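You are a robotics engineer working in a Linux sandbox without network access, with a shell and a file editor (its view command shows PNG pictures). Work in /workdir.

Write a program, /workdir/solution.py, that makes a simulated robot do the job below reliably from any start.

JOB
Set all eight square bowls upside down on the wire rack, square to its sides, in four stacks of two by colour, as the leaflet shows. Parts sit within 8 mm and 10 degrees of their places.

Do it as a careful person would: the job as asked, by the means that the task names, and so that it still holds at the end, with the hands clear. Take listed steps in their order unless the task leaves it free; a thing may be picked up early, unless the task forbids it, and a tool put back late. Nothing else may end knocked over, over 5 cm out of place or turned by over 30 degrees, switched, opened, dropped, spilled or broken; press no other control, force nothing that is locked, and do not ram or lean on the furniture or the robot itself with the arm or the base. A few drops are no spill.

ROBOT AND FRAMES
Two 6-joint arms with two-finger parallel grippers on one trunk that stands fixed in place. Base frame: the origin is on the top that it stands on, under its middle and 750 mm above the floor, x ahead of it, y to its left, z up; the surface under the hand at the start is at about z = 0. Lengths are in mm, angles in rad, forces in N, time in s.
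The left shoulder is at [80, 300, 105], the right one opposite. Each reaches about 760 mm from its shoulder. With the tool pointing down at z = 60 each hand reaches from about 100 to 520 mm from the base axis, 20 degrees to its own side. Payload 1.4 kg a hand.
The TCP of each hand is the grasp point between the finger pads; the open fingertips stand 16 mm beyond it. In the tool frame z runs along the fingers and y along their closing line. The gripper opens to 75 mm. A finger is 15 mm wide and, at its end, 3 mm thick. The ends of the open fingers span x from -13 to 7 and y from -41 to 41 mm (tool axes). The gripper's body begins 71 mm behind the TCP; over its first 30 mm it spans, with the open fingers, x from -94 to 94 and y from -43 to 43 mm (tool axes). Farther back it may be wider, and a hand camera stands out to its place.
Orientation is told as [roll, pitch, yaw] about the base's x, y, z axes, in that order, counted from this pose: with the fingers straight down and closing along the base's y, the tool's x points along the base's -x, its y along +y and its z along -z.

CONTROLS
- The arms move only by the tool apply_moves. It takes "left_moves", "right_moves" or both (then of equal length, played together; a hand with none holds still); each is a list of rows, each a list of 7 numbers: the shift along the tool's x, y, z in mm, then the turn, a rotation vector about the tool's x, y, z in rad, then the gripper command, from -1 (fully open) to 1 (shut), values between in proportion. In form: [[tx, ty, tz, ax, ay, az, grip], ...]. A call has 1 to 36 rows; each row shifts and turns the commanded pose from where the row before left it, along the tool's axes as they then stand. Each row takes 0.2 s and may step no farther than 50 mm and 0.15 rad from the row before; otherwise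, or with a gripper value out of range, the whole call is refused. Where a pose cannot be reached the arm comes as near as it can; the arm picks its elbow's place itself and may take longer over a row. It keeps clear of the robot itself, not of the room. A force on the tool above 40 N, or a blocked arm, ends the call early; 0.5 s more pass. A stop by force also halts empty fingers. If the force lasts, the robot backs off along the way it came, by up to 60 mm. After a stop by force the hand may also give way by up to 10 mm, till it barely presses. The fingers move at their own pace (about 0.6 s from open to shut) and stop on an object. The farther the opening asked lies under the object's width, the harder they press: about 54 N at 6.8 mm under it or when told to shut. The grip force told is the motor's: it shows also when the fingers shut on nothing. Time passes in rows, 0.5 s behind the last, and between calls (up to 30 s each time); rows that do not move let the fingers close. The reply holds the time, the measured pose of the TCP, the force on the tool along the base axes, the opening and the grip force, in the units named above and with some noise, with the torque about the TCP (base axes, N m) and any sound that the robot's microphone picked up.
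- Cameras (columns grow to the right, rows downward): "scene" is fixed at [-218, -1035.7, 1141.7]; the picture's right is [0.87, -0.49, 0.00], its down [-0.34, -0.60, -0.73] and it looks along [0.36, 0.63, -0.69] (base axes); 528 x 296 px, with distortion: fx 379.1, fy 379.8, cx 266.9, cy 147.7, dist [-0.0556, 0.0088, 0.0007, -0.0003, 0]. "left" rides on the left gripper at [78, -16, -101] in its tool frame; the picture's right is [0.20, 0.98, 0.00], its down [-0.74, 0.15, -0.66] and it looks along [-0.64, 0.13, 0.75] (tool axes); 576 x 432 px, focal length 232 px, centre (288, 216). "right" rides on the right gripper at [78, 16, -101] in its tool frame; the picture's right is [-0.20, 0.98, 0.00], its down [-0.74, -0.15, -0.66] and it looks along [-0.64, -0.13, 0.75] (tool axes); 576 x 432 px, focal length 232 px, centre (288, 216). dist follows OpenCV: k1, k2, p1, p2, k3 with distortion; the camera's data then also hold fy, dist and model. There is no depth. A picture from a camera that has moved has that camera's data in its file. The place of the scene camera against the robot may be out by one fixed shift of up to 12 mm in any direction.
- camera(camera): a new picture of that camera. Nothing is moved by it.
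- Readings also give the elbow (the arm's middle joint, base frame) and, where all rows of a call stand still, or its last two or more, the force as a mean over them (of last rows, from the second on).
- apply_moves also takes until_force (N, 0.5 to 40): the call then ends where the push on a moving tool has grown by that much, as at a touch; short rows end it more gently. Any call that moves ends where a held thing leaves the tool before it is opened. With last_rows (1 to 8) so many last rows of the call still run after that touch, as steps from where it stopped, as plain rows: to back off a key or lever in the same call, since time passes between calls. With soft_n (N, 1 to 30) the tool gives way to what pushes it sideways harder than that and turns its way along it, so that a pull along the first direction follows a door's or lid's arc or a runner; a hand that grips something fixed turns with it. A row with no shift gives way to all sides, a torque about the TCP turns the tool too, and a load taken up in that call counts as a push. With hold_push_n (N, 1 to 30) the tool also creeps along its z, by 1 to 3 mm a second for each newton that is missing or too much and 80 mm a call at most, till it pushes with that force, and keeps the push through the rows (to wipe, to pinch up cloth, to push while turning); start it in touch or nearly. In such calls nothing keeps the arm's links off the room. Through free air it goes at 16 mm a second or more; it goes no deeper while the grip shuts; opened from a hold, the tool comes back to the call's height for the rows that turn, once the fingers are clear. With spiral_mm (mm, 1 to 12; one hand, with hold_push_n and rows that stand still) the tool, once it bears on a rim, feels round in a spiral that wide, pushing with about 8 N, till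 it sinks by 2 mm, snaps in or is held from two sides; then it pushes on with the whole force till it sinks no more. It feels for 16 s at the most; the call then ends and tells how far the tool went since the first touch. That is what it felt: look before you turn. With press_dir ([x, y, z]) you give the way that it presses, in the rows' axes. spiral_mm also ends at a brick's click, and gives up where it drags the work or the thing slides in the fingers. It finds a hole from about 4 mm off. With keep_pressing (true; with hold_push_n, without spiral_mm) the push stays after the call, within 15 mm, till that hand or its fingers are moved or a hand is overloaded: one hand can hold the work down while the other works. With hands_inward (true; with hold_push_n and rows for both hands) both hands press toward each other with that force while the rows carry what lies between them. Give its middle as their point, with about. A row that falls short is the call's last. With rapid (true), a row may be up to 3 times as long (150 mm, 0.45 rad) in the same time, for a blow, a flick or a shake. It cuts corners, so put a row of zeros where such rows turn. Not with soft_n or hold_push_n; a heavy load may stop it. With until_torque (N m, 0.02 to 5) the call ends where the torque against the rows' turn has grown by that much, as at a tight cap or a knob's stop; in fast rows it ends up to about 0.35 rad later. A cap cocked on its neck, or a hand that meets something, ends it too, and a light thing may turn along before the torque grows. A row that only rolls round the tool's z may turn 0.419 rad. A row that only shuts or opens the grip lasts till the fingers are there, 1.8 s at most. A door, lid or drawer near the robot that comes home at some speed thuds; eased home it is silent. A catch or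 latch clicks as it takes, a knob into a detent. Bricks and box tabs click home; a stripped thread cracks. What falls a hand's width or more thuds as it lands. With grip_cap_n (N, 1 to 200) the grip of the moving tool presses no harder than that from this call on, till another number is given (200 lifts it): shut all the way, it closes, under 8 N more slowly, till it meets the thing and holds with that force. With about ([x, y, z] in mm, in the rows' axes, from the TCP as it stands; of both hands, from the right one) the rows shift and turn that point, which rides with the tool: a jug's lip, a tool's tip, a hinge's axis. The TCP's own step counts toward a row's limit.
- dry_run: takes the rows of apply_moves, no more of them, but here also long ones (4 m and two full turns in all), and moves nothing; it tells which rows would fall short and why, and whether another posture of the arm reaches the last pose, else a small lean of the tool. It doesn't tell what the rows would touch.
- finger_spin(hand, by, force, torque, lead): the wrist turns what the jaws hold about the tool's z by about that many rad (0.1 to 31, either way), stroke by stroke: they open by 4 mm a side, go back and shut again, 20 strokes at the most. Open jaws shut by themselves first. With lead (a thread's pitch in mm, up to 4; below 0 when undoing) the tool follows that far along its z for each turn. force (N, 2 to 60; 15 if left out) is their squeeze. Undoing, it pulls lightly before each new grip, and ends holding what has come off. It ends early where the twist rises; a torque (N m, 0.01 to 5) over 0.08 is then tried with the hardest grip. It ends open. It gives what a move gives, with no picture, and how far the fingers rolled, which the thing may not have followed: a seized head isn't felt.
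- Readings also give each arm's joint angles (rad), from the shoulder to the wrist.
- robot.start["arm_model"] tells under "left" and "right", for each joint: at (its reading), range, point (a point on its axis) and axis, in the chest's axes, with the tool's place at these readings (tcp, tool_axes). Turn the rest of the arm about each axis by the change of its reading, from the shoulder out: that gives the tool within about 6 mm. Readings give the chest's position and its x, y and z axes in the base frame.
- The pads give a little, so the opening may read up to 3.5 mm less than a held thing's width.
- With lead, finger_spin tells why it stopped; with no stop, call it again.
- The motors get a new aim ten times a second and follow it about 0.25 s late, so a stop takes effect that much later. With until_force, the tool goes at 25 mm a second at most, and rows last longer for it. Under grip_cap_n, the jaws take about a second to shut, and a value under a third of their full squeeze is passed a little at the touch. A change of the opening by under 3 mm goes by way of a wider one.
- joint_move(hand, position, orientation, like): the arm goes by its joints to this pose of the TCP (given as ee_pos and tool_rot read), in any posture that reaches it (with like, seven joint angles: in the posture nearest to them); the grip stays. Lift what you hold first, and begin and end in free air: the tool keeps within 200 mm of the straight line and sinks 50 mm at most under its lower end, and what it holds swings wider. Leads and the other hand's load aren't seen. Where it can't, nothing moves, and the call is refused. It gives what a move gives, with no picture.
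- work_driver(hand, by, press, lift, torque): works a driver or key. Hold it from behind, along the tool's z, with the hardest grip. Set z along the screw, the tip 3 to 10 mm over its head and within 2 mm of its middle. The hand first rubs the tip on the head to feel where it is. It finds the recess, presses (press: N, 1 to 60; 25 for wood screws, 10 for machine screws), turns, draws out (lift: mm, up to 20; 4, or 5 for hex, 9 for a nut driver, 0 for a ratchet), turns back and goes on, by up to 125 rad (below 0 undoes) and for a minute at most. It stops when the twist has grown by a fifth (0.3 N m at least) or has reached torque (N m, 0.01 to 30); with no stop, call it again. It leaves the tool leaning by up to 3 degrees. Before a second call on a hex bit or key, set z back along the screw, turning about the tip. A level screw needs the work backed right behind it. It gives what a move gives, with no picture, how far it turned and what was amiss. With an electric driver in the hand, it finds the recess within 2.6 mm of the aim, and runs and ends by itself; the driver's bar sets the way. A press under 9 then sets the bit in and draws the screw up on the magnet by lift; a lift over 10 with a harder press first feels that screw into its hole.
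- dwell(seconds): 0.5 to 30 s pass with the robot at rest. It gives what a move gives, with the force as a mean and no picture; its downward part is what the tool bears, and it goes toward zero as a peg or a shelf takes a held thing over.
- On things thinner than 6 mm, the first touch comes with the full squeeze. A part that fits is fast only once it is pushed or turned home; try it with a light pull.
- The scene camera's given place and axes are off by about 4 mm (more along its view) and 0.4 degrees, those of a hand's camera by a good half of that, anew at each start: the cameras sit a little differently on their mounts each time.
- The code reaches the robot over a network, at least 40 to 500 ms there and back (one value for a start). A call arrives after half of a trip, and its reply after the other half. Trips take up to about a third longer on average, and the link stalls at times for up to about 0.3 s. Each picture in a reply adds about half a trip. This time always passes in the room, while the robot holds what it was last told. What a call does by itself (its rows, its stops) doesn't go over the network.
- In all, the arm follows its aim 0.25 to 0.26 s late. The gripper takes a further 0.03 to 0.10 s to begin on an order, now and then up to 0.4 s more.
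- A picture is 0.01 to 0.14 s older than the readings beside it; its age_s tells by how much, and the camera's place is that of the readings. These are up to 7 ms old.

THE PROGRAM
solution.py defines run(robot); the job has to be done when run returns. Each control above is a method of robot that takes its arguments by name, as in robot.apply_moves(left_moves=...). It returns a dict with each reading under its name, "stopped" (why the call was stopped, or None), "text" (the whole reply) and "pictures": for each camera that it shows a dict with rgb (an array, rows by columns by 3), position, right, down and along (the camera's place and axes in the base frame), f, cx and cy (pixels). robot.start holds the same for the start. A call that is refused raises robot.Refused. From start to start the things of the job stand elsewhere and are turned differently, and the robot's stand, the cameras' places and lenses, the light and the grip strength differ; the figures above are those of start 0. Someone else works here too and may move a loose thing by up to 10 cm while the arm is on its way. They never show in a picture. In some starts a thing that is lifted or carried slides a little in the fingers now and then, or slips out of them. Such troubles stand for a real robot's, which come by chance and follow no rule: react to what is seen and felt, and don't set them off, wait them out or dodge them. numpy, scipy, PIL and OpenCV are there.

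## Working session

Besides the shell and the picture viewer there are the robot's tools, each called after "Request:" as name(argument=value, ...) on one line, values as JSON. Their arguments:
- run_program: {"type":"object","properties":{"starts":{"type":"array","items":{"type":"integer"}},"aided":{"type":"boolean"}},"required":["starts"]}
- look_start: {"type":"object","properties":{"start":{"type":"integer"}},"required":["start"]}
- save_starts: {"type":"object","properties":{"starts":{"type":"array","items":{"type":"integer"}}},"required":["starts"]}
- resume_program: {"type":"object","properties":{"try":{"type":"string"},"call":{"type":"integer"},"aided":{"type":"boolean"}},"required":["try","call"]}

Start 0 reads:
clock: 0.0
left_ee_pos: [397.6, 294.5, 126.1]
left_tool_rot: [-0.014, 0.008, 0.004]
left_contact_force: [0.2, -0.2, -0.8]
left_wrist_torque: [-0.01, 0.03, 0.0]
left_grip_width: 74.9
left_grasp_force: 0.0
left_joint angles: [0.007, 0.442, 0.0, 1.281, 1.428, 1.557, 0.012]
left_elbow: [193.4, 297.6, 343.1]
right_ee_pos: [394.7, -294.8, 126.3]
right_tool_rot: [0.01, 0.035, -0.002]
right_contact_force: [0.7, 0.4, -0.4]
right_wrist_torque: [0.01, 0.03, 0.02]
right_grip_width: 75.2
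right_grasp_force: 0.2
right_joint angles: [0.009, 0.454, 0.0, 1.267, 1.456, 1.559, 0.01]
right_elbow: [196.1, -299.0, 339.3]
chest position: [0.1, -0.0, 105.0]
chest axes: [[1.0, 0.0, 0.0], [0.0, 1.0, 0.0], [0.0, 0.0, 1.0]]
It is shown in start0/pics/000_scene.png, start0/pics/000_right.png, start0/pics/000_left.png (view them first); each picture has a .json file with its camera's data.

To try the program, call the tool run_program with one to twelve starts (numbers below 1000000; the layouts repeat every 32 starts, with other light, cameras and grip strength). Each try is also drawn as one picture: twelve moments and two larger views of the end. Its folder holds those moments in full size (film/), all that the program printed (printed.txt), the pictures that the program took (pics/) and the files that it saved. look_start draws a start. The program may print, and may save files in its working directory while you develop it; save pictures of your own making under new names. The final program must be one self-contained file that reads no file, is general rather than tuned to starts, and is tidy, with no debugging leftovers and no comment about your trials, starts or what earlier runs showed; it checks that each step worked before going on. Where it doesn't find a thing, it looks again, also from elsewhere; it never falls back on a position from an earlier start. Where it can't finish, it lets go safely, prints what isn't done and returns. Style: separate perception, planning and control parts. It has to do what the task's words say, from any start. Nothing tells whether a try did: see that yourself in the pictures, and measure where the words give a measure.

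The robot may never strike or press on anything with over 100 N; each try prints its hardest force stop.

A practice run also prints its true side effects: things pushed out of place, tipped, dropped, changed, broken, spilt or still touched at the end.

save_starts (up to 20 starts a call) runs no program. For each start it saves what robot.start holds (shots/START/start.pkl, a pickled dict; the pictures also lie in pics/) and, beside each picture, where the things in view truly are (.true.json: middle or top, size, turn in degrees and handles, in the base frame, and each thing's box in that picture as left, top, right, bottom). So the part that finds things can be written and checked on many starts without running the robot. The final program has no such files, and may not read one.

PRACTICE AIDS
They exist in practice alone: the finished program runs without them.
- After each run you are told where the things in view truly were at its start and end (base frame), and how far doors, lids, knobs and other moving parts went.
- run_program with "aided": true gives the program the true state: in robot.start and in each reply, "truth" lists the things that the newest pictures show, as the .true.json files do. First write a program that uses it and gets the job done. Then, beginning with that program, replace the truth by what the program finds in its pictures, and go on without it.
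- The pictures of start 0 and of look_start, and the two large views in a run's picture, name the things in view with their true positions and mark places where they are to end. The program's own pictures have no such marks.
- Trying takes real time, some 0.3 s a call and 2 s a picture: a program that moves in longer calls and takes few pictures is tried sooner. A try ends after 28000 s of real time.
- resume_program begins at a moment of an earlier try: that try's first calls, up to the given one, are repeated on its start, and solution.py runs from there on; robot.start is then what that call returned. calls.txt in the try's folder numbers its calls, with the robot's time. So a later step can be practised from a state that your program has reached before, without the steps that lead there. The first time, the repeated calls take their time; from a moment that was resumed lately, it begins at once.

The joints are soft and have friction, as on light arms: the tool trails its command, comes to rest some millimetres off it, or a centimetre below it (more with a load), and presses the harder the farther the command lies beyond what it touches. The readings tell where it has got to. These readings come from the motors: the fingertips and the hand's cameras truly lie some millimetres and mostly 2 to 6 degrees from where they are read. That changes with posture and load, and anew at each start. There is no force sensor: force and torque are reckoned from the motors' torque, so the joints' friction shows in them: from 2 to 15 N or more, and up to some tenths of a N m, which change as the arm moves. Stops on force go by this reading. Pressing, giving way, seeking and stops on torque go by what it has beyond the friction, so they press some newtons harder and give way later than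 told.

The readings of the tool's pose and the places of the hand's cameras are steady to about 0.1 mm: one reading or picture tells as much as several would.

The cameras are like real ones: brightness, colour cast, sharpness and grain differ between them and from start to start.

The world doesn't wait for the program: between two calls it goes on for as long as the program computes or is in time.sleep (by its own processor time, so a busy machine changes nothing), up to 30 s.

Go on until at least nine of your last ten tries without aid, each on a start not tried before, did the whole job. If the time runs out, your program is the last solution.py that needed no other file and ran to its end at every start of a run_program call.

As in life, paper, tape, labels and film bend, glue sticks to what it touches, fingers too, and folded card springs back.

```bash
cd /workdir; ls -laR . | head -50; nproc; free -g; python3 -c "import cv2, scipy, numpy; print(cv2.__version__, scipy.__version__, numpy.__version__)"; python3 --version
```

```text
.:
total 16
drwxr-xr-x  4 agent agent 4096 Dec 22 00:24 .
drwxr-xr-x 22 root  root  4096 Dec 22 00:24 ..
drwxr-xr-x  2 agent agent 4096 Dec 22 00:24 pics
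drwxr-xr-x  3 agent agent 4096 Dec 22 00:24 start0

./pics:
total 8
drwxr-xr-x 2 agent agent 4096 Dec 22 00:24 .
drwxr-xr-x 4 agent agent 4096 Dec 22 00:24 ..

./start0:
total 12
drwxr-xr-x 3 agent agent 4096 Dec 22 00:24 .
drwxr-xr-x 4 agent agent 4096 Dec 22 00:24 ..
drwxr-xr-x 2 agent agent 4096 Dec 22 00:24 pics

./start0/pics:
total 868
drwxr-xr-x 2 agent agent   4096 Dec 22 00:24 .
drwxr-xr-x 3 agent agent   4096 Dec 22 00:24 ..
-rw-r--r-- 1 agent agent    194 Jan  1  1970 000_left.json
-rw-r--r-- 1 agent agent 279017 Jan  1  1970 000_left.png
-rw-r--r-- 1 agent agent    195 Jan  1  1970 000_right.json
-rw-r--r-- 1 agent agent 348176 Jan  1  1970 000_right.png
-rw-r--r-- 1 agent agent    278 Jan  1  1970 000_scene.json
-rw-r--r-- 1 agent agent 229411 Jan  1  1970 000_scene.png
2
               total        used        free      shared  buff/cache   available
Mem:               3           0           3           0           0           3
Swap:              0           0           0
4.12.0 1.16.1 2.3.5
Python 3.13.15
```

View /workdir/start0/pics/000_scene.png

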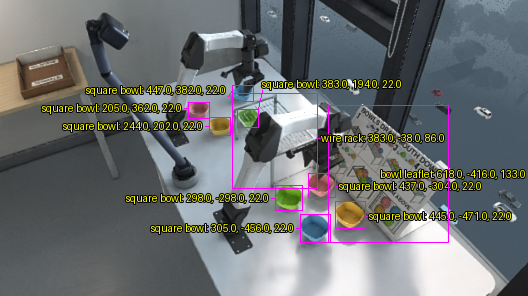

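View /workdir/start0/pics/000_left.png

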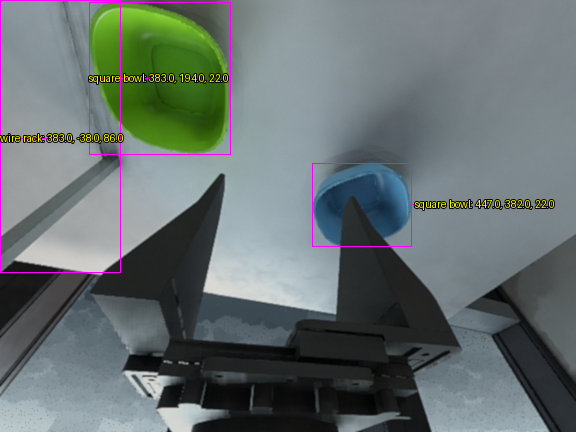

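View /workdir/start0/pics/000_right.png

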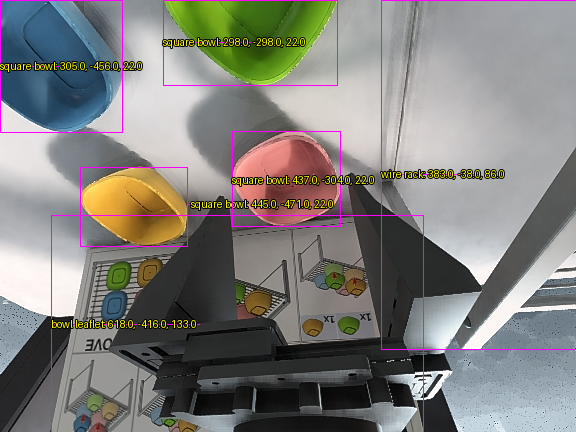

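Request:
save_starts(starts=[0,1,2,3,4,5,6,7,8,9,10,11,12,13,14,15])

```text
shots/0: start.pkl, pics/000_scene.true.json, pics/000_right.true.json, pics/000_left.true.json
shots/1: start.pkl, pics/000_scene.true.json, pics/000_right.true.json, pics/000_left.true.json
shots/2: start.pkl, pics/000_scene.true.json, pics/000_right.true.json, pics/000_left.true.json
shots/3: start.pkl, pics/000_scene.true.json, pics/000_right.true.json, pics/000_left.true.json
shots/4: start.pkl, pics/000_scene.true.json, pics/000_right.true.json, pics/000_left.true.json
shots/5: start.pkl, pics/000_scene.true.json, pics/000_right.true.json, pics/000_left.true.json
shots/6: start.pkl, pics/000_scene.true.json, pics/000_right.true.json, pics/000_left.true.json
shots/7: start.pkl, pics/000_scene.true.json, pics/000_right.true.json, pics/000_left.true.json
shots/8: start.pkl, pics/000_scene.true.json, pics/000_right.true.json, pics/000_left.true.json
shots/9: start.pkl, pics/000_scene.true.json, pics/000_right.true.json, pics/000_left.true.json
shots/10: start.pkl, pics/000_scene.true.json, pics/000_right.true.json, pics/000_left.true.json
shots/11: start.pkl, pics/000_scene.true.json, pics/000_right.true.json, pics/000_left.true.json
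shots/12: start.pkl, pics/000_scene.true.json, pics/000_right.true.json, pics/000_left.true.json
shots/13: start.pkl, pics/000_scene.true.json, pics/000_right.true.json, pics/000_left.true.json
shots/14: start.pkl, pics/000_scene.true.json, pics/000_right.true.json, pics/000_left.true.json
shots/15: start.pkl, pics/000_scene.true.json, pics/000_right.true.json, pics/000_left.true.json
```

```bash
cd /workdir; cat start0/pics/*.json
```

```text
{"position": [320.7, 279.1, 227.9], "right": [-0.2058, 0.9785, -0.0111], "down": [0.7446, 0.1639, 0.647], "along": [0.635, 0.1249, -0.7624], "f": 232.1, "cx": 288.0, "cy": 216.0, "age_s": 0.039}{"position": [320.4, -279.7, 230.2], "right": [0.2064, 0.9785, 0.0038], "down": [0.7608, -0.163, 0.6281], "along": [0.6152, -0.1267, -0.778], "f": 232.1, "cx": 288.0, "cy": 216.0, "age_s": 0.029}{"position": [-218.0, -1035.7, 1141.7], "right": [0.8715, -0.4905, 0.0], "down": [-0.3369, -0.5986, -0.7268], "along": [0.3565, 0.6334, -0.6869], "f": 379.1, "cx": 266.9, "cy": 147.7, "fy": 379.8, "dist": [-0.0556, 0.0088, 0.0007, -0.0003, 0], "model": "radial", "age_s": 0.024}
```

```bash
cd /workdir; ls shots/0 shots/0/pics; cat shots/0/pics/000_scene.true.json; echo; cat shots/0/pics/000_right.true.json; echo; python3 -c "
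import pickle
s=pickle.load(open('shots/0/start.pkl','rb'))
for k,v in s.items():
    if k=='pictures':
        for c,p in v.items(): print(c,{a:(b.shape if hasattr(b,'shape') else b) for a,b in p.items()})
    else: print(k, repr(v))
"
```

```text
shots/0:
pics
start.pkl

shots/0/pics:
000_left.json
000_left.png
000_left.true.json
000_right.json
000_right.png
000_right.true.json
000_scene.json
000_scene.png
000_scene.true.json
{"time_s": 0.0, "things": [{"name": "square bowl", "centre": [244.0, 202.0, 22.0], "size": [94.0, 94.0, 44.0], "yaw": -108.0, "tilt": 0, "foot_top_z": [0.0, 44.0], "box": [209, 117, 230, 135]}, {"name": "square bowl", "centre": [445.0, -471.0, 22.0], "size": [94.0, 94.0, 44.0], "yaw": 103.0, "tilt": 0, "foot_top_z": [0.0, 44.0], "box": [335, 201, 365, 228]}, {"name": "square bowl", "centre": [205.0, 362.0, 22.0], "size": [94.0, 94.0, 44.0], "yaw": -33.0, "tilt": 0, "foot_top_z": [0.0, 44.0], "box": [188, 102, 209, 118]}, {"name": "square bowl", "centre": [437.0, -304.0, 22.0], "size": [94.0, 94.0, 44.0], "yaw": -163.0, "tilt": 0, "foot_top_z": [0.0, 44.0], "box": [308, 173, 335, 197]}, {"name": "square bowl", "centre": [383.0, 194.0, 22.0], "size": [94.0, 94.0, 44.0], "yaw": -87.0, "tilt": 0, "foot_top_z": [0.0, 44.0], "box": [237, 109, 258, 127]}, {"name": "square bowl", "centre": [298.0, -298.0, 22.0], "size": [94.0, 94.0, 44.0], "yaw": -50.0, "tilt": 0, "foot_top_z": [0.0, 44.0], "box": [275, 185, 302, 210]}, {"name": "square bowl", "centre": [447.0, 382.0, 22.0], "size": [94.0, 94.0, 44.0], "yaw": -51.0, "tilt": 0, "foot_top_z": [0.0, 44.0], "box": [232, 85, 253, 101]}, {"name": "square bowl", "centre": [305.0, -456.0, 22.0], "size": [94.0, 94.0, 44.0], "yaw": -166.0, "tilt": 0, "foot_top_z": [0.0, 44.0], "box": [300, 214, 330, 242]}, {"name":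 "bowl leaflet", "centre": [618.0, -416.0, 133.0], "size": [420.0, 193.0, 265.0], "yaw": -90.0, "tilt": 0, "foot_top_z": [0.0, 265.0], "box": [328, 105, 448, 242]}, {"name": "wire rack", "centre": [383.0, -38.0, 86.0], "size": [330.0, 211.0, 171.0], "yaw": -90.0, "tilt": 0, "foot_top_z": [0.0, 171.0], "box": [232, 93, 317, 188]}]}
{"time_s": 0.0, "things": [{"name": "square bowl", "centre": [244.0, 202.0, 22.0], "size": [94.0, 94.0, 44.0], "yaw": -108.0, "tilt": 0, "foot_top_z": [0.0, 44.0]}, {"name": "square bowl", "centre": [445.0, -471.0, 22.0], "size": [94.0, 94.0, 44.0], "yaw": 103.0, "tilt": 0, "foot_top_z": [0.0, 44.0], "box": [80, 167, 187, 246]}, {"name": "square bowl", "centre": [205.0, 362.0, 22.0], "size": [94.0, 94.0, 44.0], "yaw": -33.0, "tilt": 0, "foot_top_z": [0.0, 44.0]}, {"name": "square bowl", "centre": [437.0, -304.0, 22.0], "size": [94.0, 94.0, 44.0], "yaw": -163.0, "tilt": 0, "foot_top_z": [0.0, 44.0], "box": [232, 131, 340, 226]}, {"name": "square bowl", "centre": [383.0, 194.0, 22.0], "size": [94.0, 94.0, 44.0], "yaw": -87.0, "tilt": 0, "foot_top_z": [0.0, 44.0]}, {"name": "square bowl", "centre": [298.0, -298.0, 22.0], "size": [94.0, 94.0, 44.0], "yaw": -50.0, "tilt": 0, "foot_top_z": [0.0, 44.0], "box": [163, 0, 337, 85]}, {"name": "square bowl", "centre": [447.0, 382.0, 22.0], "size": [94.0, 94.0, 44.0], "yaw": -51.0, "tilt": 0, "foot_top_z": [0.0, 44.0]}, {"name": "square bowl", "centre": [305.0, -456.0, 22.0], "size": [94.0, 94.0, 44.0], "yaw": -166.0, "tilt": 0, "foot_top_z": [0.0, 44.0], "box": [0, 0, 122, 132]}, {"name": "bowl leaflet", "centre": [618.0, -416.0, 133.0], "size": [420.0, 193.0, 265.0], "yaw": -90.0, "tilt": 0, "foot_top_z": [0.0, 265.0], "box": [51, 215, 423, 432]}, {"name": "wire rack", "centre": [383.0, -38.0, 86.0], "size":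 [330.0, 211.0, 171.0], "yaw": -90.0, "tilt": 0, "foot_top_z": [0.0, 171.0], "box": [381, 0, 576, 349]}]}
stopped None
text 'clock: 0.0\nleft_ee_pos: [397.6, 294.5, 126.1]\nleft_tool_rot: [-0.014, 0.008, 0.004]\nleft_contact_force: [0.2, -0.2, -0.8]\nleft_wrist_torque: [-0.01, 0.03, 0.0]\nleft_grip_width: 74.9\nleft_grasp_force: 0.0\nleft_joint angles: [0.007, 0.442, 0.0, 1.281, 1.428, 1.557, 0.012]\nleft_elbow: [193.4, 297.6, 343.1]\nright_ee_pos: [394.7, -294.8, 126.3]\nright_tool_rot: [0.01, 0.035, -0.002]\nright_contact_force: [0.7, 0.4, -0.4]\nright_wrist_torque: [0.01, 0.03, 0.02]\nright_grip_width: 75.2\nright_grasp_force: 0.2\nright_joint angles: [0.009, 0.454, 0.0, 1.267, 1.456, 1.559, 0.01]\nright_elbow: [196.1, -299.0, 339.3]\nchest position: [0.1, -0.0, 105.0]\nchest axes: [[1.0, 0.0, 0.0], [0.0, 1.0, 0.0], [0.0, 0.0, 1.0]]'
clock 0.0
left_ee_pos [397.6, 294.5, 126.1]
left_tool_rot [-0.014, 0.008, 0.004]
left_contact_force [0.2, -0.2, -0.8]
left_wrist_torque [-0.01, 0.03, 0.0]
left_grip_width 74.9
left_grasp_force 0.0
left_joint angles [0.007, 0.442, 0.0, 1.281, 1.428, 1.557, 0.012]
left_elbow [193.4, 297.6, 343.1]
right_ee_pos [394.7, -294.8, 126.3]
right_tool_rot [0.01, 0.035, -0.002]
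right_contact_force [0.7, 0.4, -0.4]
right_wrist_torque [0.01, 0.03, 0.02]
right_grip_width 75.2
right_grasp_force 0.2
right_joint angles [0.009, 0.454, 0.0, 1.267, 1.456, 1.559, 0.01]
right_elbow [196.1, -299.0, 339.3]
chest position [0.1, -0.0, 105.0]
chest axes [[1.0, 0.0, 0.0], [0.0, 1.0, 0.0], [0.0, 0.0, 1.0]]
scene {'position': (3,), 'right': (3,), 'down': (3,), 'along': (3,), 'f': 379.1, 'cx': 266.9, 'cy': 147.7, 'fy': 379.8, 'dist': (5,), 'model': 'radial', 'age_s': 0.024, 'rgb': (296, 528, 3)}
right {'position': (3,), 'right': (3,), 'down': (3,), 'along': (3,), 'f': 232.1, 'cx': 288.0, 'cy': 216.0, 'age_s': 0.029, 'rgb': (432, 576, 3)}
left {'position': (3,), 'right': (3,), 'down': (3,), 'along': (3,), 'f': 232.1, 'cx': 288.0, 'cy': 216.0, 'age_s': 0.039, 'rgb': (432, 576, 3)}
arm_model {'left': {'at': [0.00768, 0.44104, 0.0, 1.28194, 1.42785, 1.55718, 0.01152], 'range': [[-2.58309, 3.01942], [-1.53589, 2.05949], [0.0, 0.0], [0.03491, 3.05433], [-1.53589, 1.53589], [0.03491, 3.10669], [-2.05949, 2.05949]], 'point': [[60.0, 300.0, -40.9], [80.0, 299.8, 0.0], [80.0, 299.8, 0.0], [192.7, 299.0, 238.8], [444.0, 297.0, 260.9], [482.8, 296.8, 186.6], [443.0, 296.6, 151.6]], 'axis': [[0.0, 0.0, -1.0], [0.0076, 1.0, 0.0], [0.0, 0.0, 0.0], [0.0076, 1.0, 0.0], [0.0076, 1.0, 0.0], [0.9999, -0.0076, -0.0092], [0.0094, 0.0136, 0.9999]], 'slides': [False, False, False, False, False, False, False], 'tcp': [397.7, 294.6, 21.1], 'tool_axes': [[-1.0, -0.0038, 0.0094], [-0.0039, 0.9999, -0.0136], [-0.0094, -0.0136, -0.9999]]}, 'right': {'at': [0.00838, 0.45361, 0.0, 1.26728, 1.45543, 1.55945, 0.01082], 'range': [[-2.58309, 3.01942], [-1.53589, 2.05949], [0.0, 0.0], [0.03491, 3.05433], [-1.53589, 1.53589], [0.03491, 3.10669], [-2.05949, 2.05949]], 'point': [[60.0, -300.0, -40.9], [80.0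, -299.8, 0.0], [80.0, -299.8, 0.0], [195.7, -298.8, 237.3], [446.9, -296.7, 260.1], [483.8, -296.4, 184.7], [443.1, -296.4, 150.8]], 'axis': [[0.0, 0.0, 1.0], [-0.0084, 1.0, 0.0], [0.0, 0.0, 0.0], [-0.0084, 1.0, 0.0], [-0.0084, 1.0, 0.0], [-0.9994, -0.0084, 0.0346], [-0.0347, 0.0111, -0.9993]], 'slides': [False, False, False, False, False, False, False], 'tcp': [394.6, -294.8, 21.4], 'tool_axes': [[-0.9994, 0.0023, 0.0348], [0.0027, 0.9999, 0.011], [-0.0347, 0.0111, -0.9993]]}}
```

```bash
cd /workdir; python3 -c "
import cv2, numpy as np
im=cv2.imread('shots/0/pics/000_scene.png')
cv2.imwrite('/tmp/a.png',cv2.resize(im,None,fx=3,fy=3,interpolation=cv2.INTER_CUBIC))
ims=[cv2.imread(f'shots/{i}/pics/000_scene.png') for i in range(16)]
cv2.imwrite('/tmp/b.png',np.vstack([np.hstack(ims[i*3:i*3+3]) for i in range(5)]))
"
```

```text
(no output)
```

View /tmp/a.png

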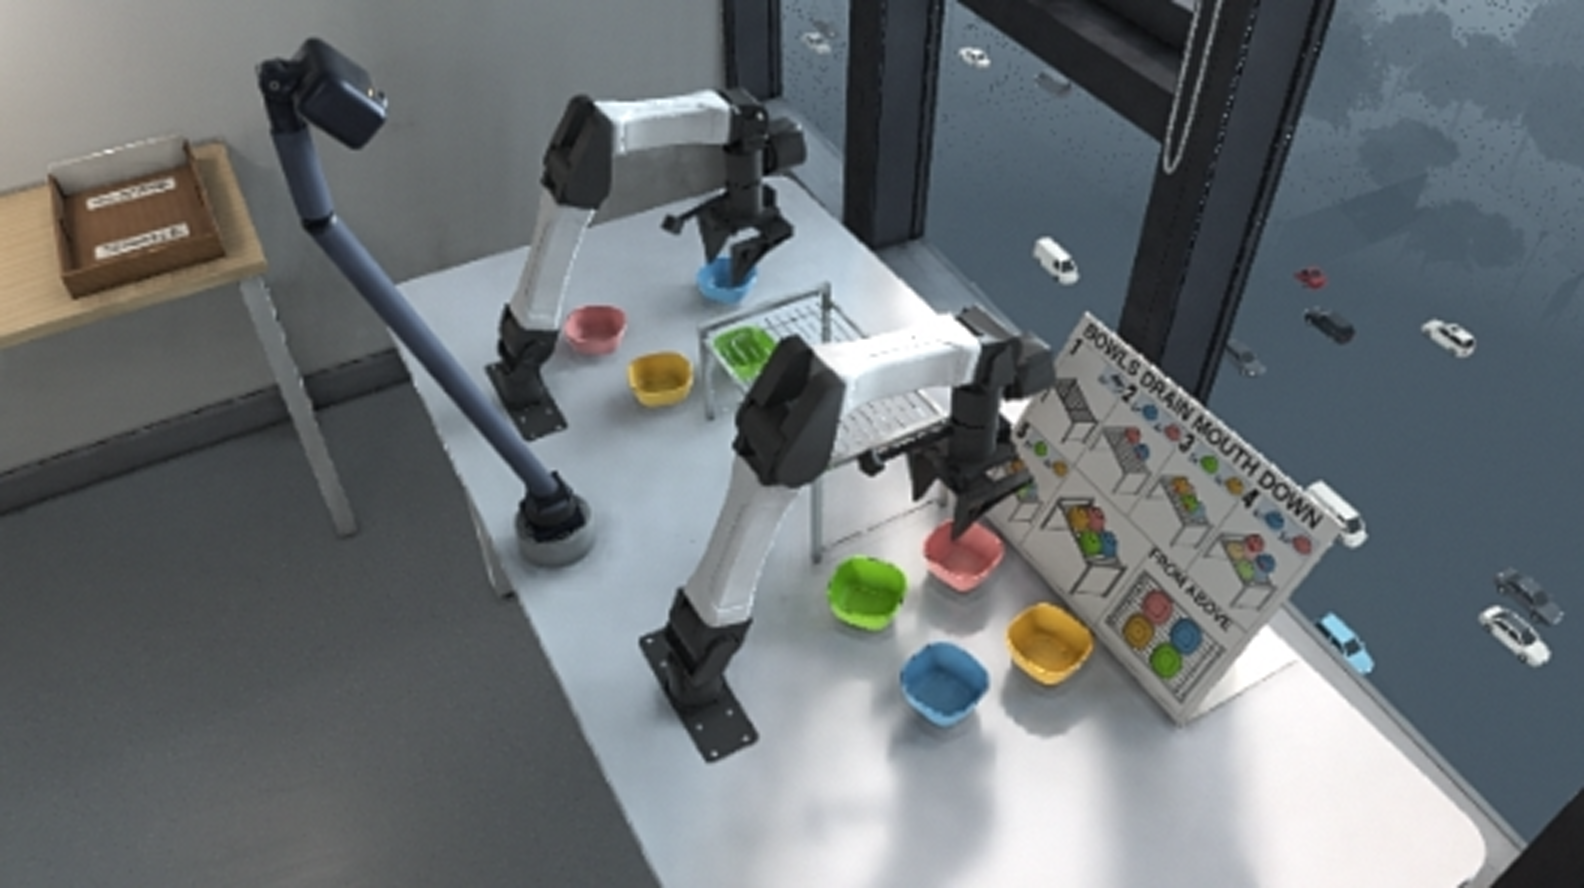

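View /tmp/b.png

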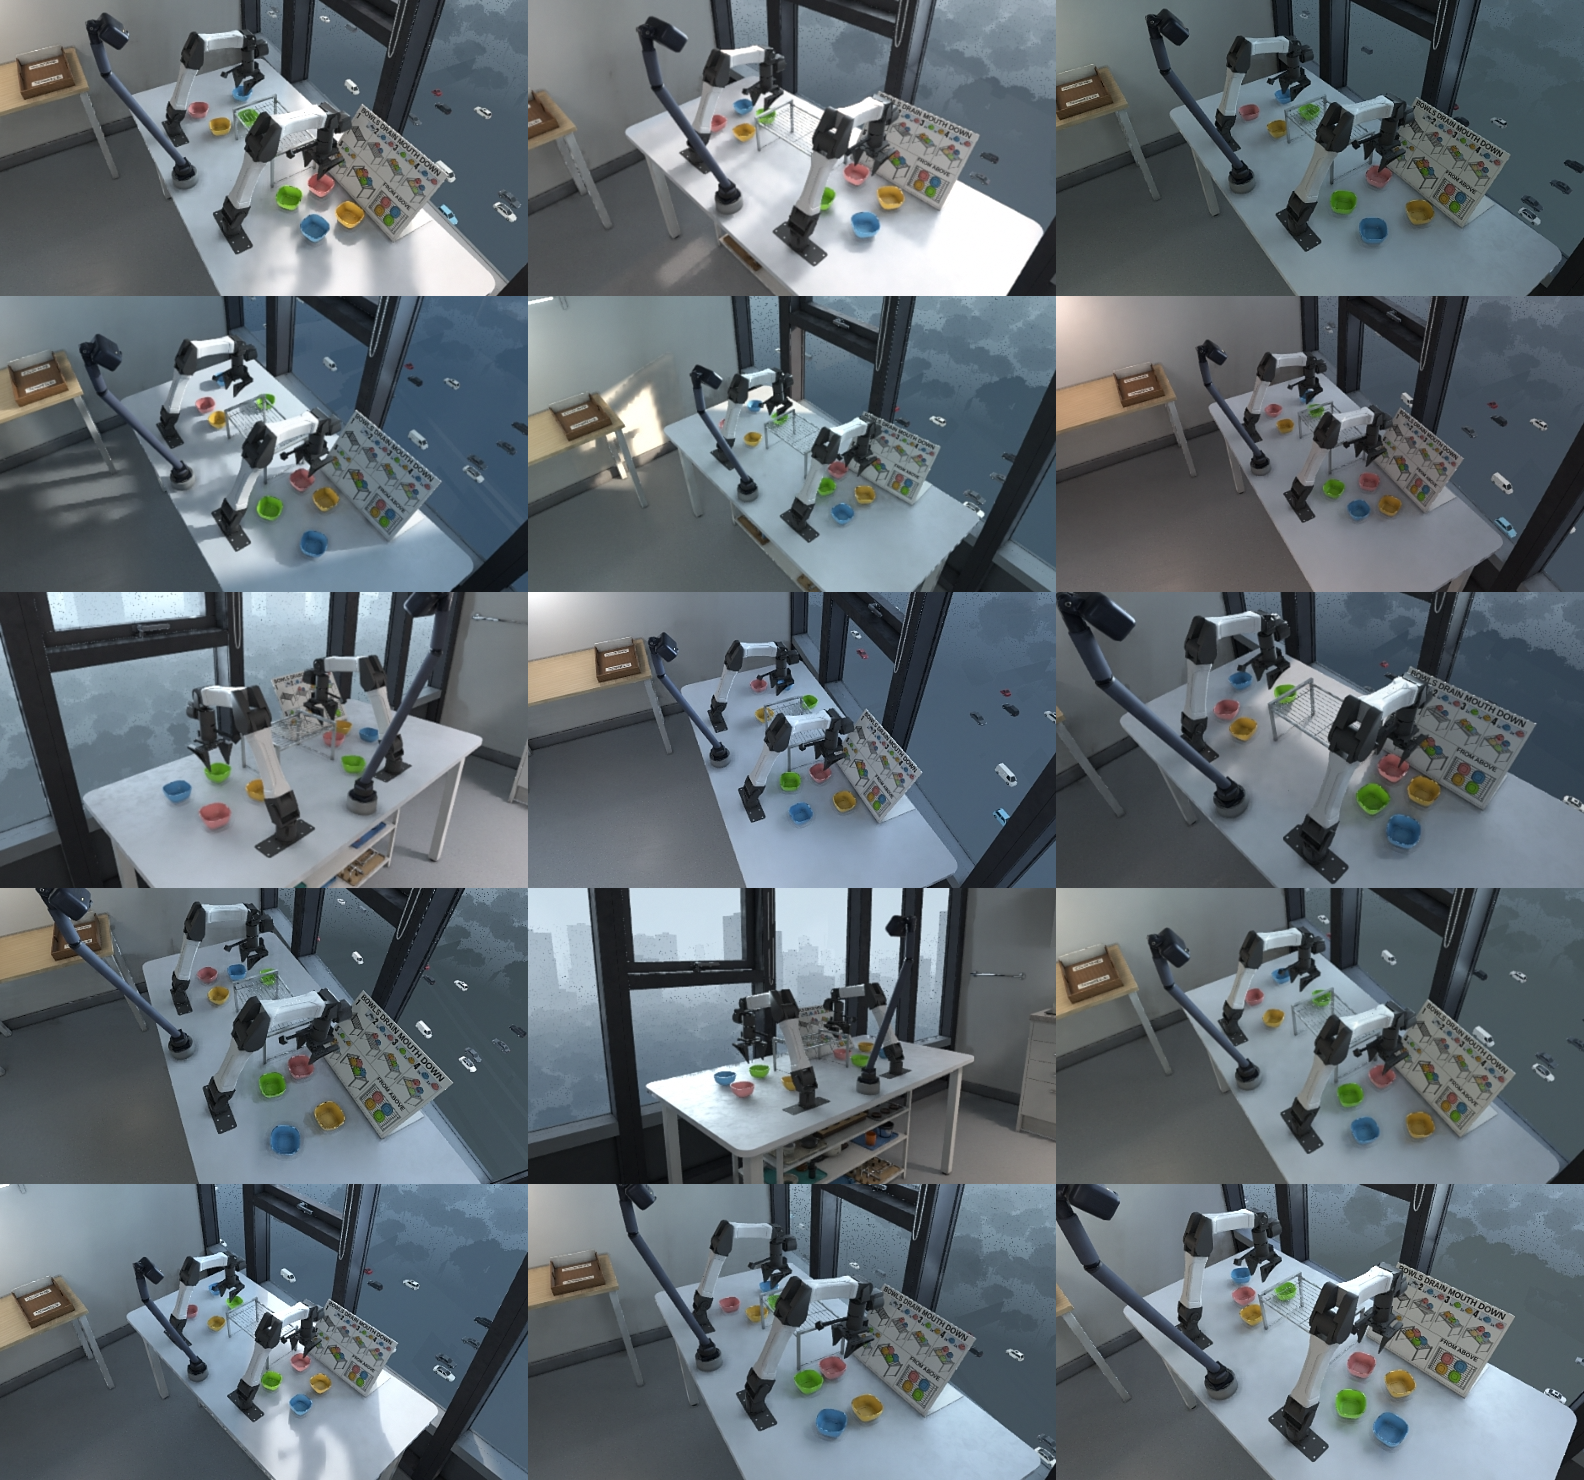

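Request:
save_starts(starts=[16,17,18,19,20,21,22,23,24,25,26,27,28,29,30,31])

```text
shots/16: start.pkl, pics/000_scene.true.json, pics/000_right.true.json, pics/000_left.true.json
shots/17: start.pkl, pics/000_scene.true.json, pics/000_right.true.json, pics/000_left.true.json
shots/18: start.pkl, pics/000_scene.true.json, pics/000_right.true.json, pics/000_left.true.json
shots/19: start.pkl, pics/000_scene.true.json, pics/000_right.true.json, pics/000_left.true.json
shots/20: start.pkl, pics/000_scene.true.json, pics/000_right.true.json, pics/000_left.true.json
shots/21: start.pkl, pics/000_scene.true.json, pics/000_right.true.json, pics/000_left.true.json
shots/22: start.pkl, pics/000_scene.true.json, pics/000_right.true.json, pics/000_left.true.json
shots/23: start.pkl, pics/000_scene.true.json, pics/000_right.true.json, pics/000_left.true.json
shots/24: start.pkl, pics/000_scene.true.json, pics/000_right.true.json, pics/000_left.true.json
shots/25: start.pkl, pics/000_scene.true.json, pics/000_right.true.json, pics/000_left.true.json
shots/26: start.pkl, pics/000_scene.true.json, pics/000_right.true.json, pics/000_left.true.json
shots/27: start.pkl, pics/000_scene.true.json, pics/000_right.true.json, pics/000_left.true.json
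shots/28: start.pkl, pics/000_scene.true.json, pics/000_right.true.json, pics/000_left.true.json
shots/29: start.pkl, pics/000_scene.true.json, pics/000_right.true.json, pics/000_left.true.json
shots/30: start.pkl, pics/000_scene.true.json, pics/000_right.true.json, pics/000_left.true.json
shots/31: start.pkl, pics/000_scene.true.json, pics/000_right.true.json, pics/000_left.true.json
```

```bash
cd /workdir; python3 -c "
import json,pickle
for i in range(32):
    t=json.load(open(f'shots/{i}/pics/000_scene.true.json'))['things']
    s=pickle.load(open(f'shots/{i}/start.pkl','rb'))
    print(i,' '.join('%s(%d,%d,%d)'%(x['name'][0] if x['name'][0]!='s' else '',x['centre'][0],x['centre'][1],x['yaw']) for x in t), [x['size'] for x in t if x['name'][0]=='w'], s['chest position'], s['arm_model']['left']['point'][0],s['arm_model']['right']['point'][0])
"
```

```text
0 (244,202,-108) (445,-471,103) (205,362,-33) (437,-304,-163) (383,194,-87) (298,-298,-50) (447,382,-51) (305,-456,-166) b(618,-416,-90) w(383,-38,-90) [[330.0, 211.0, 171.0]] [0.1, -0.0, 105.0] [60.0, 300.0, -40.9] [60.0, -300.0, -40.9]
1 (300,286,-91) (422,-405,-124) (251,435,-176) (436,-238,-84) (458,320,138) (245,-230,-72) (434,460,0) (254,-420,-35) b(616,-350,-90) w(383,12,-90) [[330.0, 211.0, 171.0]] [0.0, 0.0, 105.0] [60.0, 300.0, -40.9] [60.0, -300.0, -40.9]
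2 (278,195,0) (432,-515,-25) (233,390,-98) (437,-296,-158) (467,225,-77) (244,-321,135) (445,414,-92) (246,-480,53) b(617,-431,-91) w(383,-38,-90) [[330.0, 211.0, 171.0]] [-0.1, -0.0, 105.1] [60.0, 300.0, -40.9] [60.0, -300.0, -40.9]
3 (291,226,-66) (427,-412,176) (285,358,-97) (406,-285,98) (553,216,-128) (221,-328,37) (466,503,-1) (269,-539,37) w(383,-38,-90) b(616,-468,-91) [[330.0, 211.0, 171.0]] [0.1, 0.0, 104.9] [60.0, 300.0, -40.9] [60.0, -300.0, -40.9]
4 (255,307,115) (395,-386,-127) (222,514,-145) (427,-182,-85) (498,367,-168) (294,-225,161) (469,578,-50) (231,-398,85) b(608,-346,-85) w(383,62,-90) [[330.0, 211.0, 171.0]] [-0.0, 0.1, 104.9] [60.0, 300.0, -40.9] [60.0, -300.0, -40.9]
5 (240,219,-100) (395,-529,119) (243,387,117) (400,-364,-44) (457,263,-11) (233,-319,-147) (481,419,-23) (263,-480,-90) b(618,-416,-90) w(383,-38,-90) [[330.0, 211.0, 171.0]] [-0.2, -0.1, 105.1] [60.0, 300.0, -40.9] [60.0, -300.0, -40.9]
6 (276,212,-72) (433,-455,-70) (261,415,-10) (374,-318,17) (479,248,-78) (172,-186,-42) (466,430,179) (291,-480,1) b(618,-416,-90) w(383,-38,-90) [[330.0, 211.0, 171.0]] [-0.0, -0.0, 105.0] [60.0, 300.0, -40.9] [60.0, -300.0, -40.9]
7 (303,206,-71) (432,-472,-89) (361,472,106) (405,-284,13) (571,215,-70) (256,-278,-113) (519,428,-49) (231,-456,-176) b(618,-402,-89) w(383,-38,-90) [[330.0, 211.0, 171.0]] [-0.0, 0.1, 105.1] [60.0, 300.0, -40.9] [60.0, -300.0, -40.9]
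8 (224,224,17) (428,-418,-82) (248,363,-63) (442,-292,-90) (476,268,139) (296,-319,-10) (408,484,87) (265,-451,-69) b(608,-379,-90) w(383,-38,-90) [[330.0, 211.0, 171.0]] [0.0, 0.1, 105.1] [60.0, 300.0, -40.9] [60.0, -300.0, -40.9]
9 (231,223,-140) (390,-504,-89) (225,392,27) (395,-289,-8) (506,251,168) (263,-316,168) (370,353,169) (217,-518,-117) b(613,-428,-89) w(383,-38,-90) [[330.0, 211.0, 171.0]] [-0.1, 0.1, 105.1] [60.0, 300.0, -40.9] [60.0, -300.0, -40.9]
10 (237,217,-112) (425,-536,-166) (318,422,83) (411,-304,-86) (466,225,119) (264,-278,-171) (489,400,104) (258,-498,-151) b(613,-342,-87) w(383,-38,-90) c(320,199,-90) i(210,264,-90) g(320,-431,-90) b(320,-116,-90) [[330.0, 211.0, 171.0]] [0.0, 0.0, 105.0] [60.0, 300.0, -40.9] [60.0, -300.0, -40.9]
11 (241,236,40) (404,-538,-115) (231,423,-93) (432,-295,-88) (498,234,56) (277,-298,-111) (426,495,92) (232,-447,-105) b(611,-441,-93) w(383,-38,-90) [[330.0, 211.0, 171.0]] [-0.0, 0.0, 105.0] [60.0, 300.0, -40.9] [60.0, -300.0, -40.9]
12 (277,228,-72) (394,-457,-98) (221,420,-30) (421,-294,-91) (470,313,85) (231,-290,-67) (471,500,-96) (235,-482,180) b(611,-434,-91) w(383,-38,-90) [[330.0, 211.0, 171.0]] [0.0, 0.0, 105.0] [60.0, 300.0, -40.9] [60.0, -300.0, -40.9]
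13 (293,202,-84) (366,-505,87) (214,338,179) (380,-280,-2) (419,246,163) (265,-302,-88) (450,402,-99) (229,-501,42) b(614,-400,-89) w(383,-38,-90) [[330.0, 211.0, 171.0]] [-0.1, -0.2, 105.0] [60.0, 300.0, -40.9] [60.0, -300.0, -40.9]
14 (283,194,-89) (398,-431,-121) (333,322,3) (375,-289,-71) (479,218,-118) (228,-363,-144) (420,461,-37) (240,-503,94) b(615,-405,-91) w(383,-38,-90) [[330.0, 211.0, 171.0]] [0.1, -0.2, 105.0] [60.0, 300.0, -40.9] [60.0, -300.0, -40.9]
15 (369,288,-156) (430,-423,132) (263,434,-147) (424,-243,-99) (510,265,117) (250,-329,-141) (415,420,0) (235,-477,-79) b(618,-366,-90) w(383,12,-90) [[330.0, 211.0, 171.0]] [0.2, 0.0, 104.9] [60.0, 300.0, -40.9] [60.0, -300.0, -40.9]
16 (295,245,-27) (431,-443,170) (301,421,125) (425,-309,-78) (479,209,142) (194,-317,-107) (538,421,139) (216,-539,-176) b(607,-312,-88) w(383,-38,-90) [[330.0, 211.0, 171.0]] [0.0, 0.2, 104.8] [60.0, 300.0, -40.9] [60.0, -300.0, -40.9]
17 (221,218,127) (403,-434,106) (336,471,-99) (431,-297,-102) (404,202,7) (297,-282,-109) (588,346,92) (226,-454,-119) b(605,-433,-91) w(383,-38,-90) [[330.0, 211.0, 171.0]] [0.0, 0.1, 105.2] [60.0, 300.0, -40.9] [60.0, -300.0, -40.9]
18 (291,228,11) (404,-457,112) (297,369,-79) (443,-271,-168) (473,248,101) (300,-286,-59) (430,479,20) (220,-453,-90) b(618,-416,-90) w(383,-38,-90) [[330.0, 211.0, 171.0]] [0.1, -0.1, 105.0] [60.0, 300.0, -40.9] [60.0, -300.0, -40.9]
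19 (272,273,-26) (412,-437,-84) (219,439,154) (430,-234,92) (426,273,-62) (286,-261,155) (358,467,-70) (236,-485,-138) b(604,-401,-91) w(383,12,-90) [[330.0, 211.0, 171.0]] [-0.2, -0.1, 105.0] [60.0, 300.0, -40.9] [60.0, -300.0, -40.9]
20 (304,247,17) (440,-469,-172) (300,476,-40) (454,-310,-178) (474,224,50) (322,-291,-108) (446,431,69) (244,-438,-143) b(618,-416,-90) w(383,-38,-90) [[330.0, 211.0, 171.0]] [0.0, -0.3, 105.0] [60.0, 300.0, -40.9] [60.0, -300.0, -40.9]
21 (308,222,-9) (417,-485,-39) (310,404,-6) (429,-327,-80) (491,233,-60) (279,-323,162) (477,455,153) (232,-500,-89) b(615,-400,-90) w(383,-38,-90) [[330.0, 211.0, 171.0]] [-0.1, -0.1, 105.0] [60.0, 300.0, -40.9] [60.0, -300.0, -40.9]
22 (277,258,31) (431,-515,-48) (292,403,-6) (418,-307,-91) (460,216,74) (220,-289,50) (503,362,101) (287,-493,-178) b(618,-416,-90) w(383,-38,-90) [[330.0, 211.0, 171.0]] [-0.2, 0.0, 105.0] [60.0, 300.0, -40.9] [60.0, -300.0, -40.9]
23 (320,301,-13) (432,-426,-155) (261,462,-68) (393,-254,139) (517,266,-115) (249,-290,6) (501,445,-3) (274,-420,-2) b(610,-420,-90) w(383,12,-90) [[330.0, 211.0, 171.0]] [0.0, 0.3, 105.0] [60.0, 300.0, -40.9] [60.0, -300.0, -40.9]
24 (225,225,-73) (430,-460,-106) (271,391,-173) (407,-290,-106) (457,228,-60) (251,-287,140) (436,364,-167) (241,-441,-12) b(611,-381,-92) w(383,-38,-90) [[330.0, 211.0, 171.0]] [0.1, 0.1, 105.1] [60.0, 300.0, -40.9] [60.0, -300.0, -40.9]
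25 (291,195,87) (383,-459,-101) (243,384,178) (421,-295,-81) (511,222,58) (236,-296,-106) (445,440,64) (232,-493,100) b(615,-371,-91) w(383,-38,-90) [[330.0, 211.0, 171.0]] [-0.1, -0.2, 105.1] [60.0, 300.0, -40.9] [60.0, -300.0, -40.9]
26 (229,212,-76) (414,-485,-46) (280,364,-48) (442,-333,-82) (552,267,-175) (302,-348,10) (412,379,-95) (227,-501,-160) b(618,-423,-90) w(383,-38,-90) [[330.0, 211.0, 171.0]] [-0.2, 0.1, 105.1] [60.0, 300.0, -40.9] [60.0, -300.0, -40.9]
27 (244,353,49) (392,-395,38) (267,548,-49) (447,-243,-79) (417,250,-15) (266,-242,63) (459,493,17) (241,-415,-60) b(618,-357,-90) w(383,12,-90) [[330.0, 211.0, 171.0]] [-0.1, 0.0, 105.1] [60.0, 300.0, -40.9] [60.0, -300.0, -40.9]
28 (235,201,105) (412,-454,135) (281,380,-66) (432,-292,-90) (403,206,-63) (315,-308,94) (457,352,-157) (266,-462,-89) w(383,-38,-90) b(603,-459,-91) [[330.0, 211.0, 171.0]] [0.2, 0.2, 105.0] [60.0, 300.0, -40.9] [60.0, -300.0, -40.9]
29 (225,260,94) (385,-476,65) (268,407,69) (333,-272,116) (378,254,19) (197,-255,-165) (421,401,178) (175,-489,113) b(566,-363,-91) w(333,12,-90) [[330.0, 211.0, 171.0]] [0.0, 0.1, 105.1] [60.0, 300.0, -40.9] [60.0, -300.0, -40.9]
30 (290,222,-79) (441,-454,-180) (236,381,-161) (407,-292,-103) (439,210,64) (254,-298,-111) (380,399,-58) (298,-461,-95) b(615,-404,-92) w(383,-38,-90) [[330.0, 211.0, 171.0]] [0.2, 0.0, 105.1] [60.0, 300.0, -40.9] [60.0, -300.0, -40.9]
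31 (250,205,-17) (409,-445,-14) (229,351,-4) (433,-285,79) (418,251,161) (288,-301,-106) (367,432,37) (256,-445,-27) b(618,-416,-90) w(383,-38,-90) [[330.0, 211.0, 171.0]] [-0.2, -0.0, 105.0] [60.0, 300.0, -40.9] [60.0, -300.0, -40.9]
```

Request:
look_start(start=8)

```text
clock: 0.0
left_ee_pos: [393.4, 295.7, 120.4]
left_tool_rot: [-0.009, 0.025, 0.006]
left_contact_force: [-0.2, -0.2, -0.1]
left_wrist_torque: [-0.02, -0.01, -0.02]
left_grip_width: 74.9
left_grasp_force: 0.1
left_joint angles: [0.007, 0.436, 0.0, 1.314, 1.415, 1.562, 0.012]
left_elbow: [193.7, 299.1, 347.8]
right_ee_pos: [397.6, -294.4, 120.8]
right_tool_rot: [0.012, 0.023, -0.005]
right_contact_force: [0.1, 0.2, 0.1]
right_wrist_torque: [-0.01, -0.01, 0.0]
right_grip_width: 74.9
right_grasp_force: 0.0
right_joint angles: [0.009, 0.454, 0.0, 1.286, 1.424, 1.559, 0.014]
right_elbow: [196.6, -298.0, 341.4]
chest position: [0.0, 0.1, 105.1]
chest axes: [[1.0, 0.0, 0.0], [0.0, 1.0, 0.0], [0.0, 0.0, 1.0]]
pictures: runs/003_start8/pics/000_scene.png, runs/003_start8/pics/000_right.png, runs/003_start8/pics/000_left.png
```

```bash
cd /workdir; python3 -c "
import cv2, numpy as np
im=cv2.imread('runs/003_start8/pics/000_scene.png')
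cv2.imwrite('/tmp/a.png',cv2.resize(im,None,fx=3,fy=3,interpolation=cv2.INTER_CUBIC))
ims=[cv2.imread(f'shots/{i}/pics/000_scene.png') for i in range(16,31)]
cv2.imwrite('/tmp/b.png',np.vstack([np.hstack(ims[i*3:i*3+3]) for i in range(5)]))
"; cat shots/10/pics/000_scene.true.json; ls -R runs
```

```text
{"time_s": 0.0, "things": [{"name": "square bowl", "centre": [237.0, 217.0, 22.0], "size": [94.0, 94.0, 44.0], "yaw": -112.0, "tilt": 0, "foot_top_z": [0.0, 44.0], "box": [253, 188, 268, 203]}, {"name": "square bowl", "centre": [425.0, -536.0, 22.0], "size": [94.0, 94.0, 44.0], "yaw": -166.0, "tilt": 0, "foot_top_z": [0.0, 44.0], "box": [329, 154, 346, 164]}, {"name": "square bowl", "centre": [318.0, 422.0, 22.0], "size": [94.0, 94.0, 44.0], "yaw": 83.0, "tilt": 0, "foot_top_z": [0.0, 44.0], "box": [202, 193, 227, 210]}, {"name": "square bowl", "centre": [411.0, -304.0, 22.0], "size": [94.0, 94.0, 44.0], "yaw": -86.0, "tilt": 0, "foot_top_z": [0.0, 44.0], "box": [305, 160, 324, 172]}, {"name": "square bowl", "centre": [466.0, 225.0, 22.0], "size": [94.0, 94.0, 44.0], "yaw": 119.0, "tilt": 0, "foot_top_z": [0.0, 44.0], "box": [220, 177, 241, 190]}, {"name": "square bowl", "centre": [264.0, -278.0, 22.0], "size": [94.0, 94.0, 44.0], "yaw": -171.0, "tilt": 0, "foot_top_z": [0.0, 44.0], "box": [323, 166, 341, 179]}, {"name": "square bowl", "centre": [489.0, 400.0, 22.0], "size": [94.0, 94.0, 44.0], "yaw": 104.0, "tilt": 0, "foot_top_z": [0.0, 44.0], "box": [185, 182, 209, 198]}, {"name": "square bowl", "centre": [258.0, -498.0, 22.0], "size": [94.0, 94.0, 44.0], "yaw": -151.0, "tilt": 0, "foot_top_z": [0.0, 44.0], "box": [351, 160, 359, 171]}, {"name": "bowl leaflet", "centre": [613.0, -342.0, 133.0], "size": [420.0, 193.0, 265.0], "yaw": -87.0, "tilt": 0, "foot_top_z": [0.0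, 265.0], "box": [257, 116, 327, 172]}, {"name": "wire rack", "centre": [383.0, -38.0, 86.0], "size": [330.0, 211.0, 171.0], "yaw": -90.0, "tilt": 0, "foot_top_z": [0.0, 171.0], "box": [244, 141, 321, 186]}, {"name": "cream tray", "centre": [320.0, 199.0, -284.0], "size": [250.0, 340.0, 11.0], "yaw": -90.0, "tilt": 0, "foot_top_z": [-290.0, -279.0], "box": [239, 247, 300, 277]}, {"name": "infuser", "centre": [210.0, 264.0, -263.0], "size": [56.0, 56.0, 46.0], "yaw": -90.0, "tilt": 0, "foot_top_z": [-286.0, -240.0], "box": [255, 254, 267, 268]}, {"name": "grey tray", "centre": [320.0, -431.0, -284.0], "size": [250.0, 340.0, 11.0], "yaw": -90.0, "tilt": 0, "foot_top_z": [-290.0, -279.0], "box": [338, 213, 376, 233]}, {"name": "bamboo tea tray", "centre": [320.0, -116.0, -274.0], "size": [340.0, 220.0, 32.0], "yaw": -90.0, "tilt": 0, "foot_top_z": [-290.0, -258.0], "box": [284, 224, 339, 251]}]}runs:
003_start8

runs/003_start8:
pics

runs/003_start8/pics:
000_left.json
000_left.png
000_right.json
000_right.png
000_scene.json
000_scene.png
```

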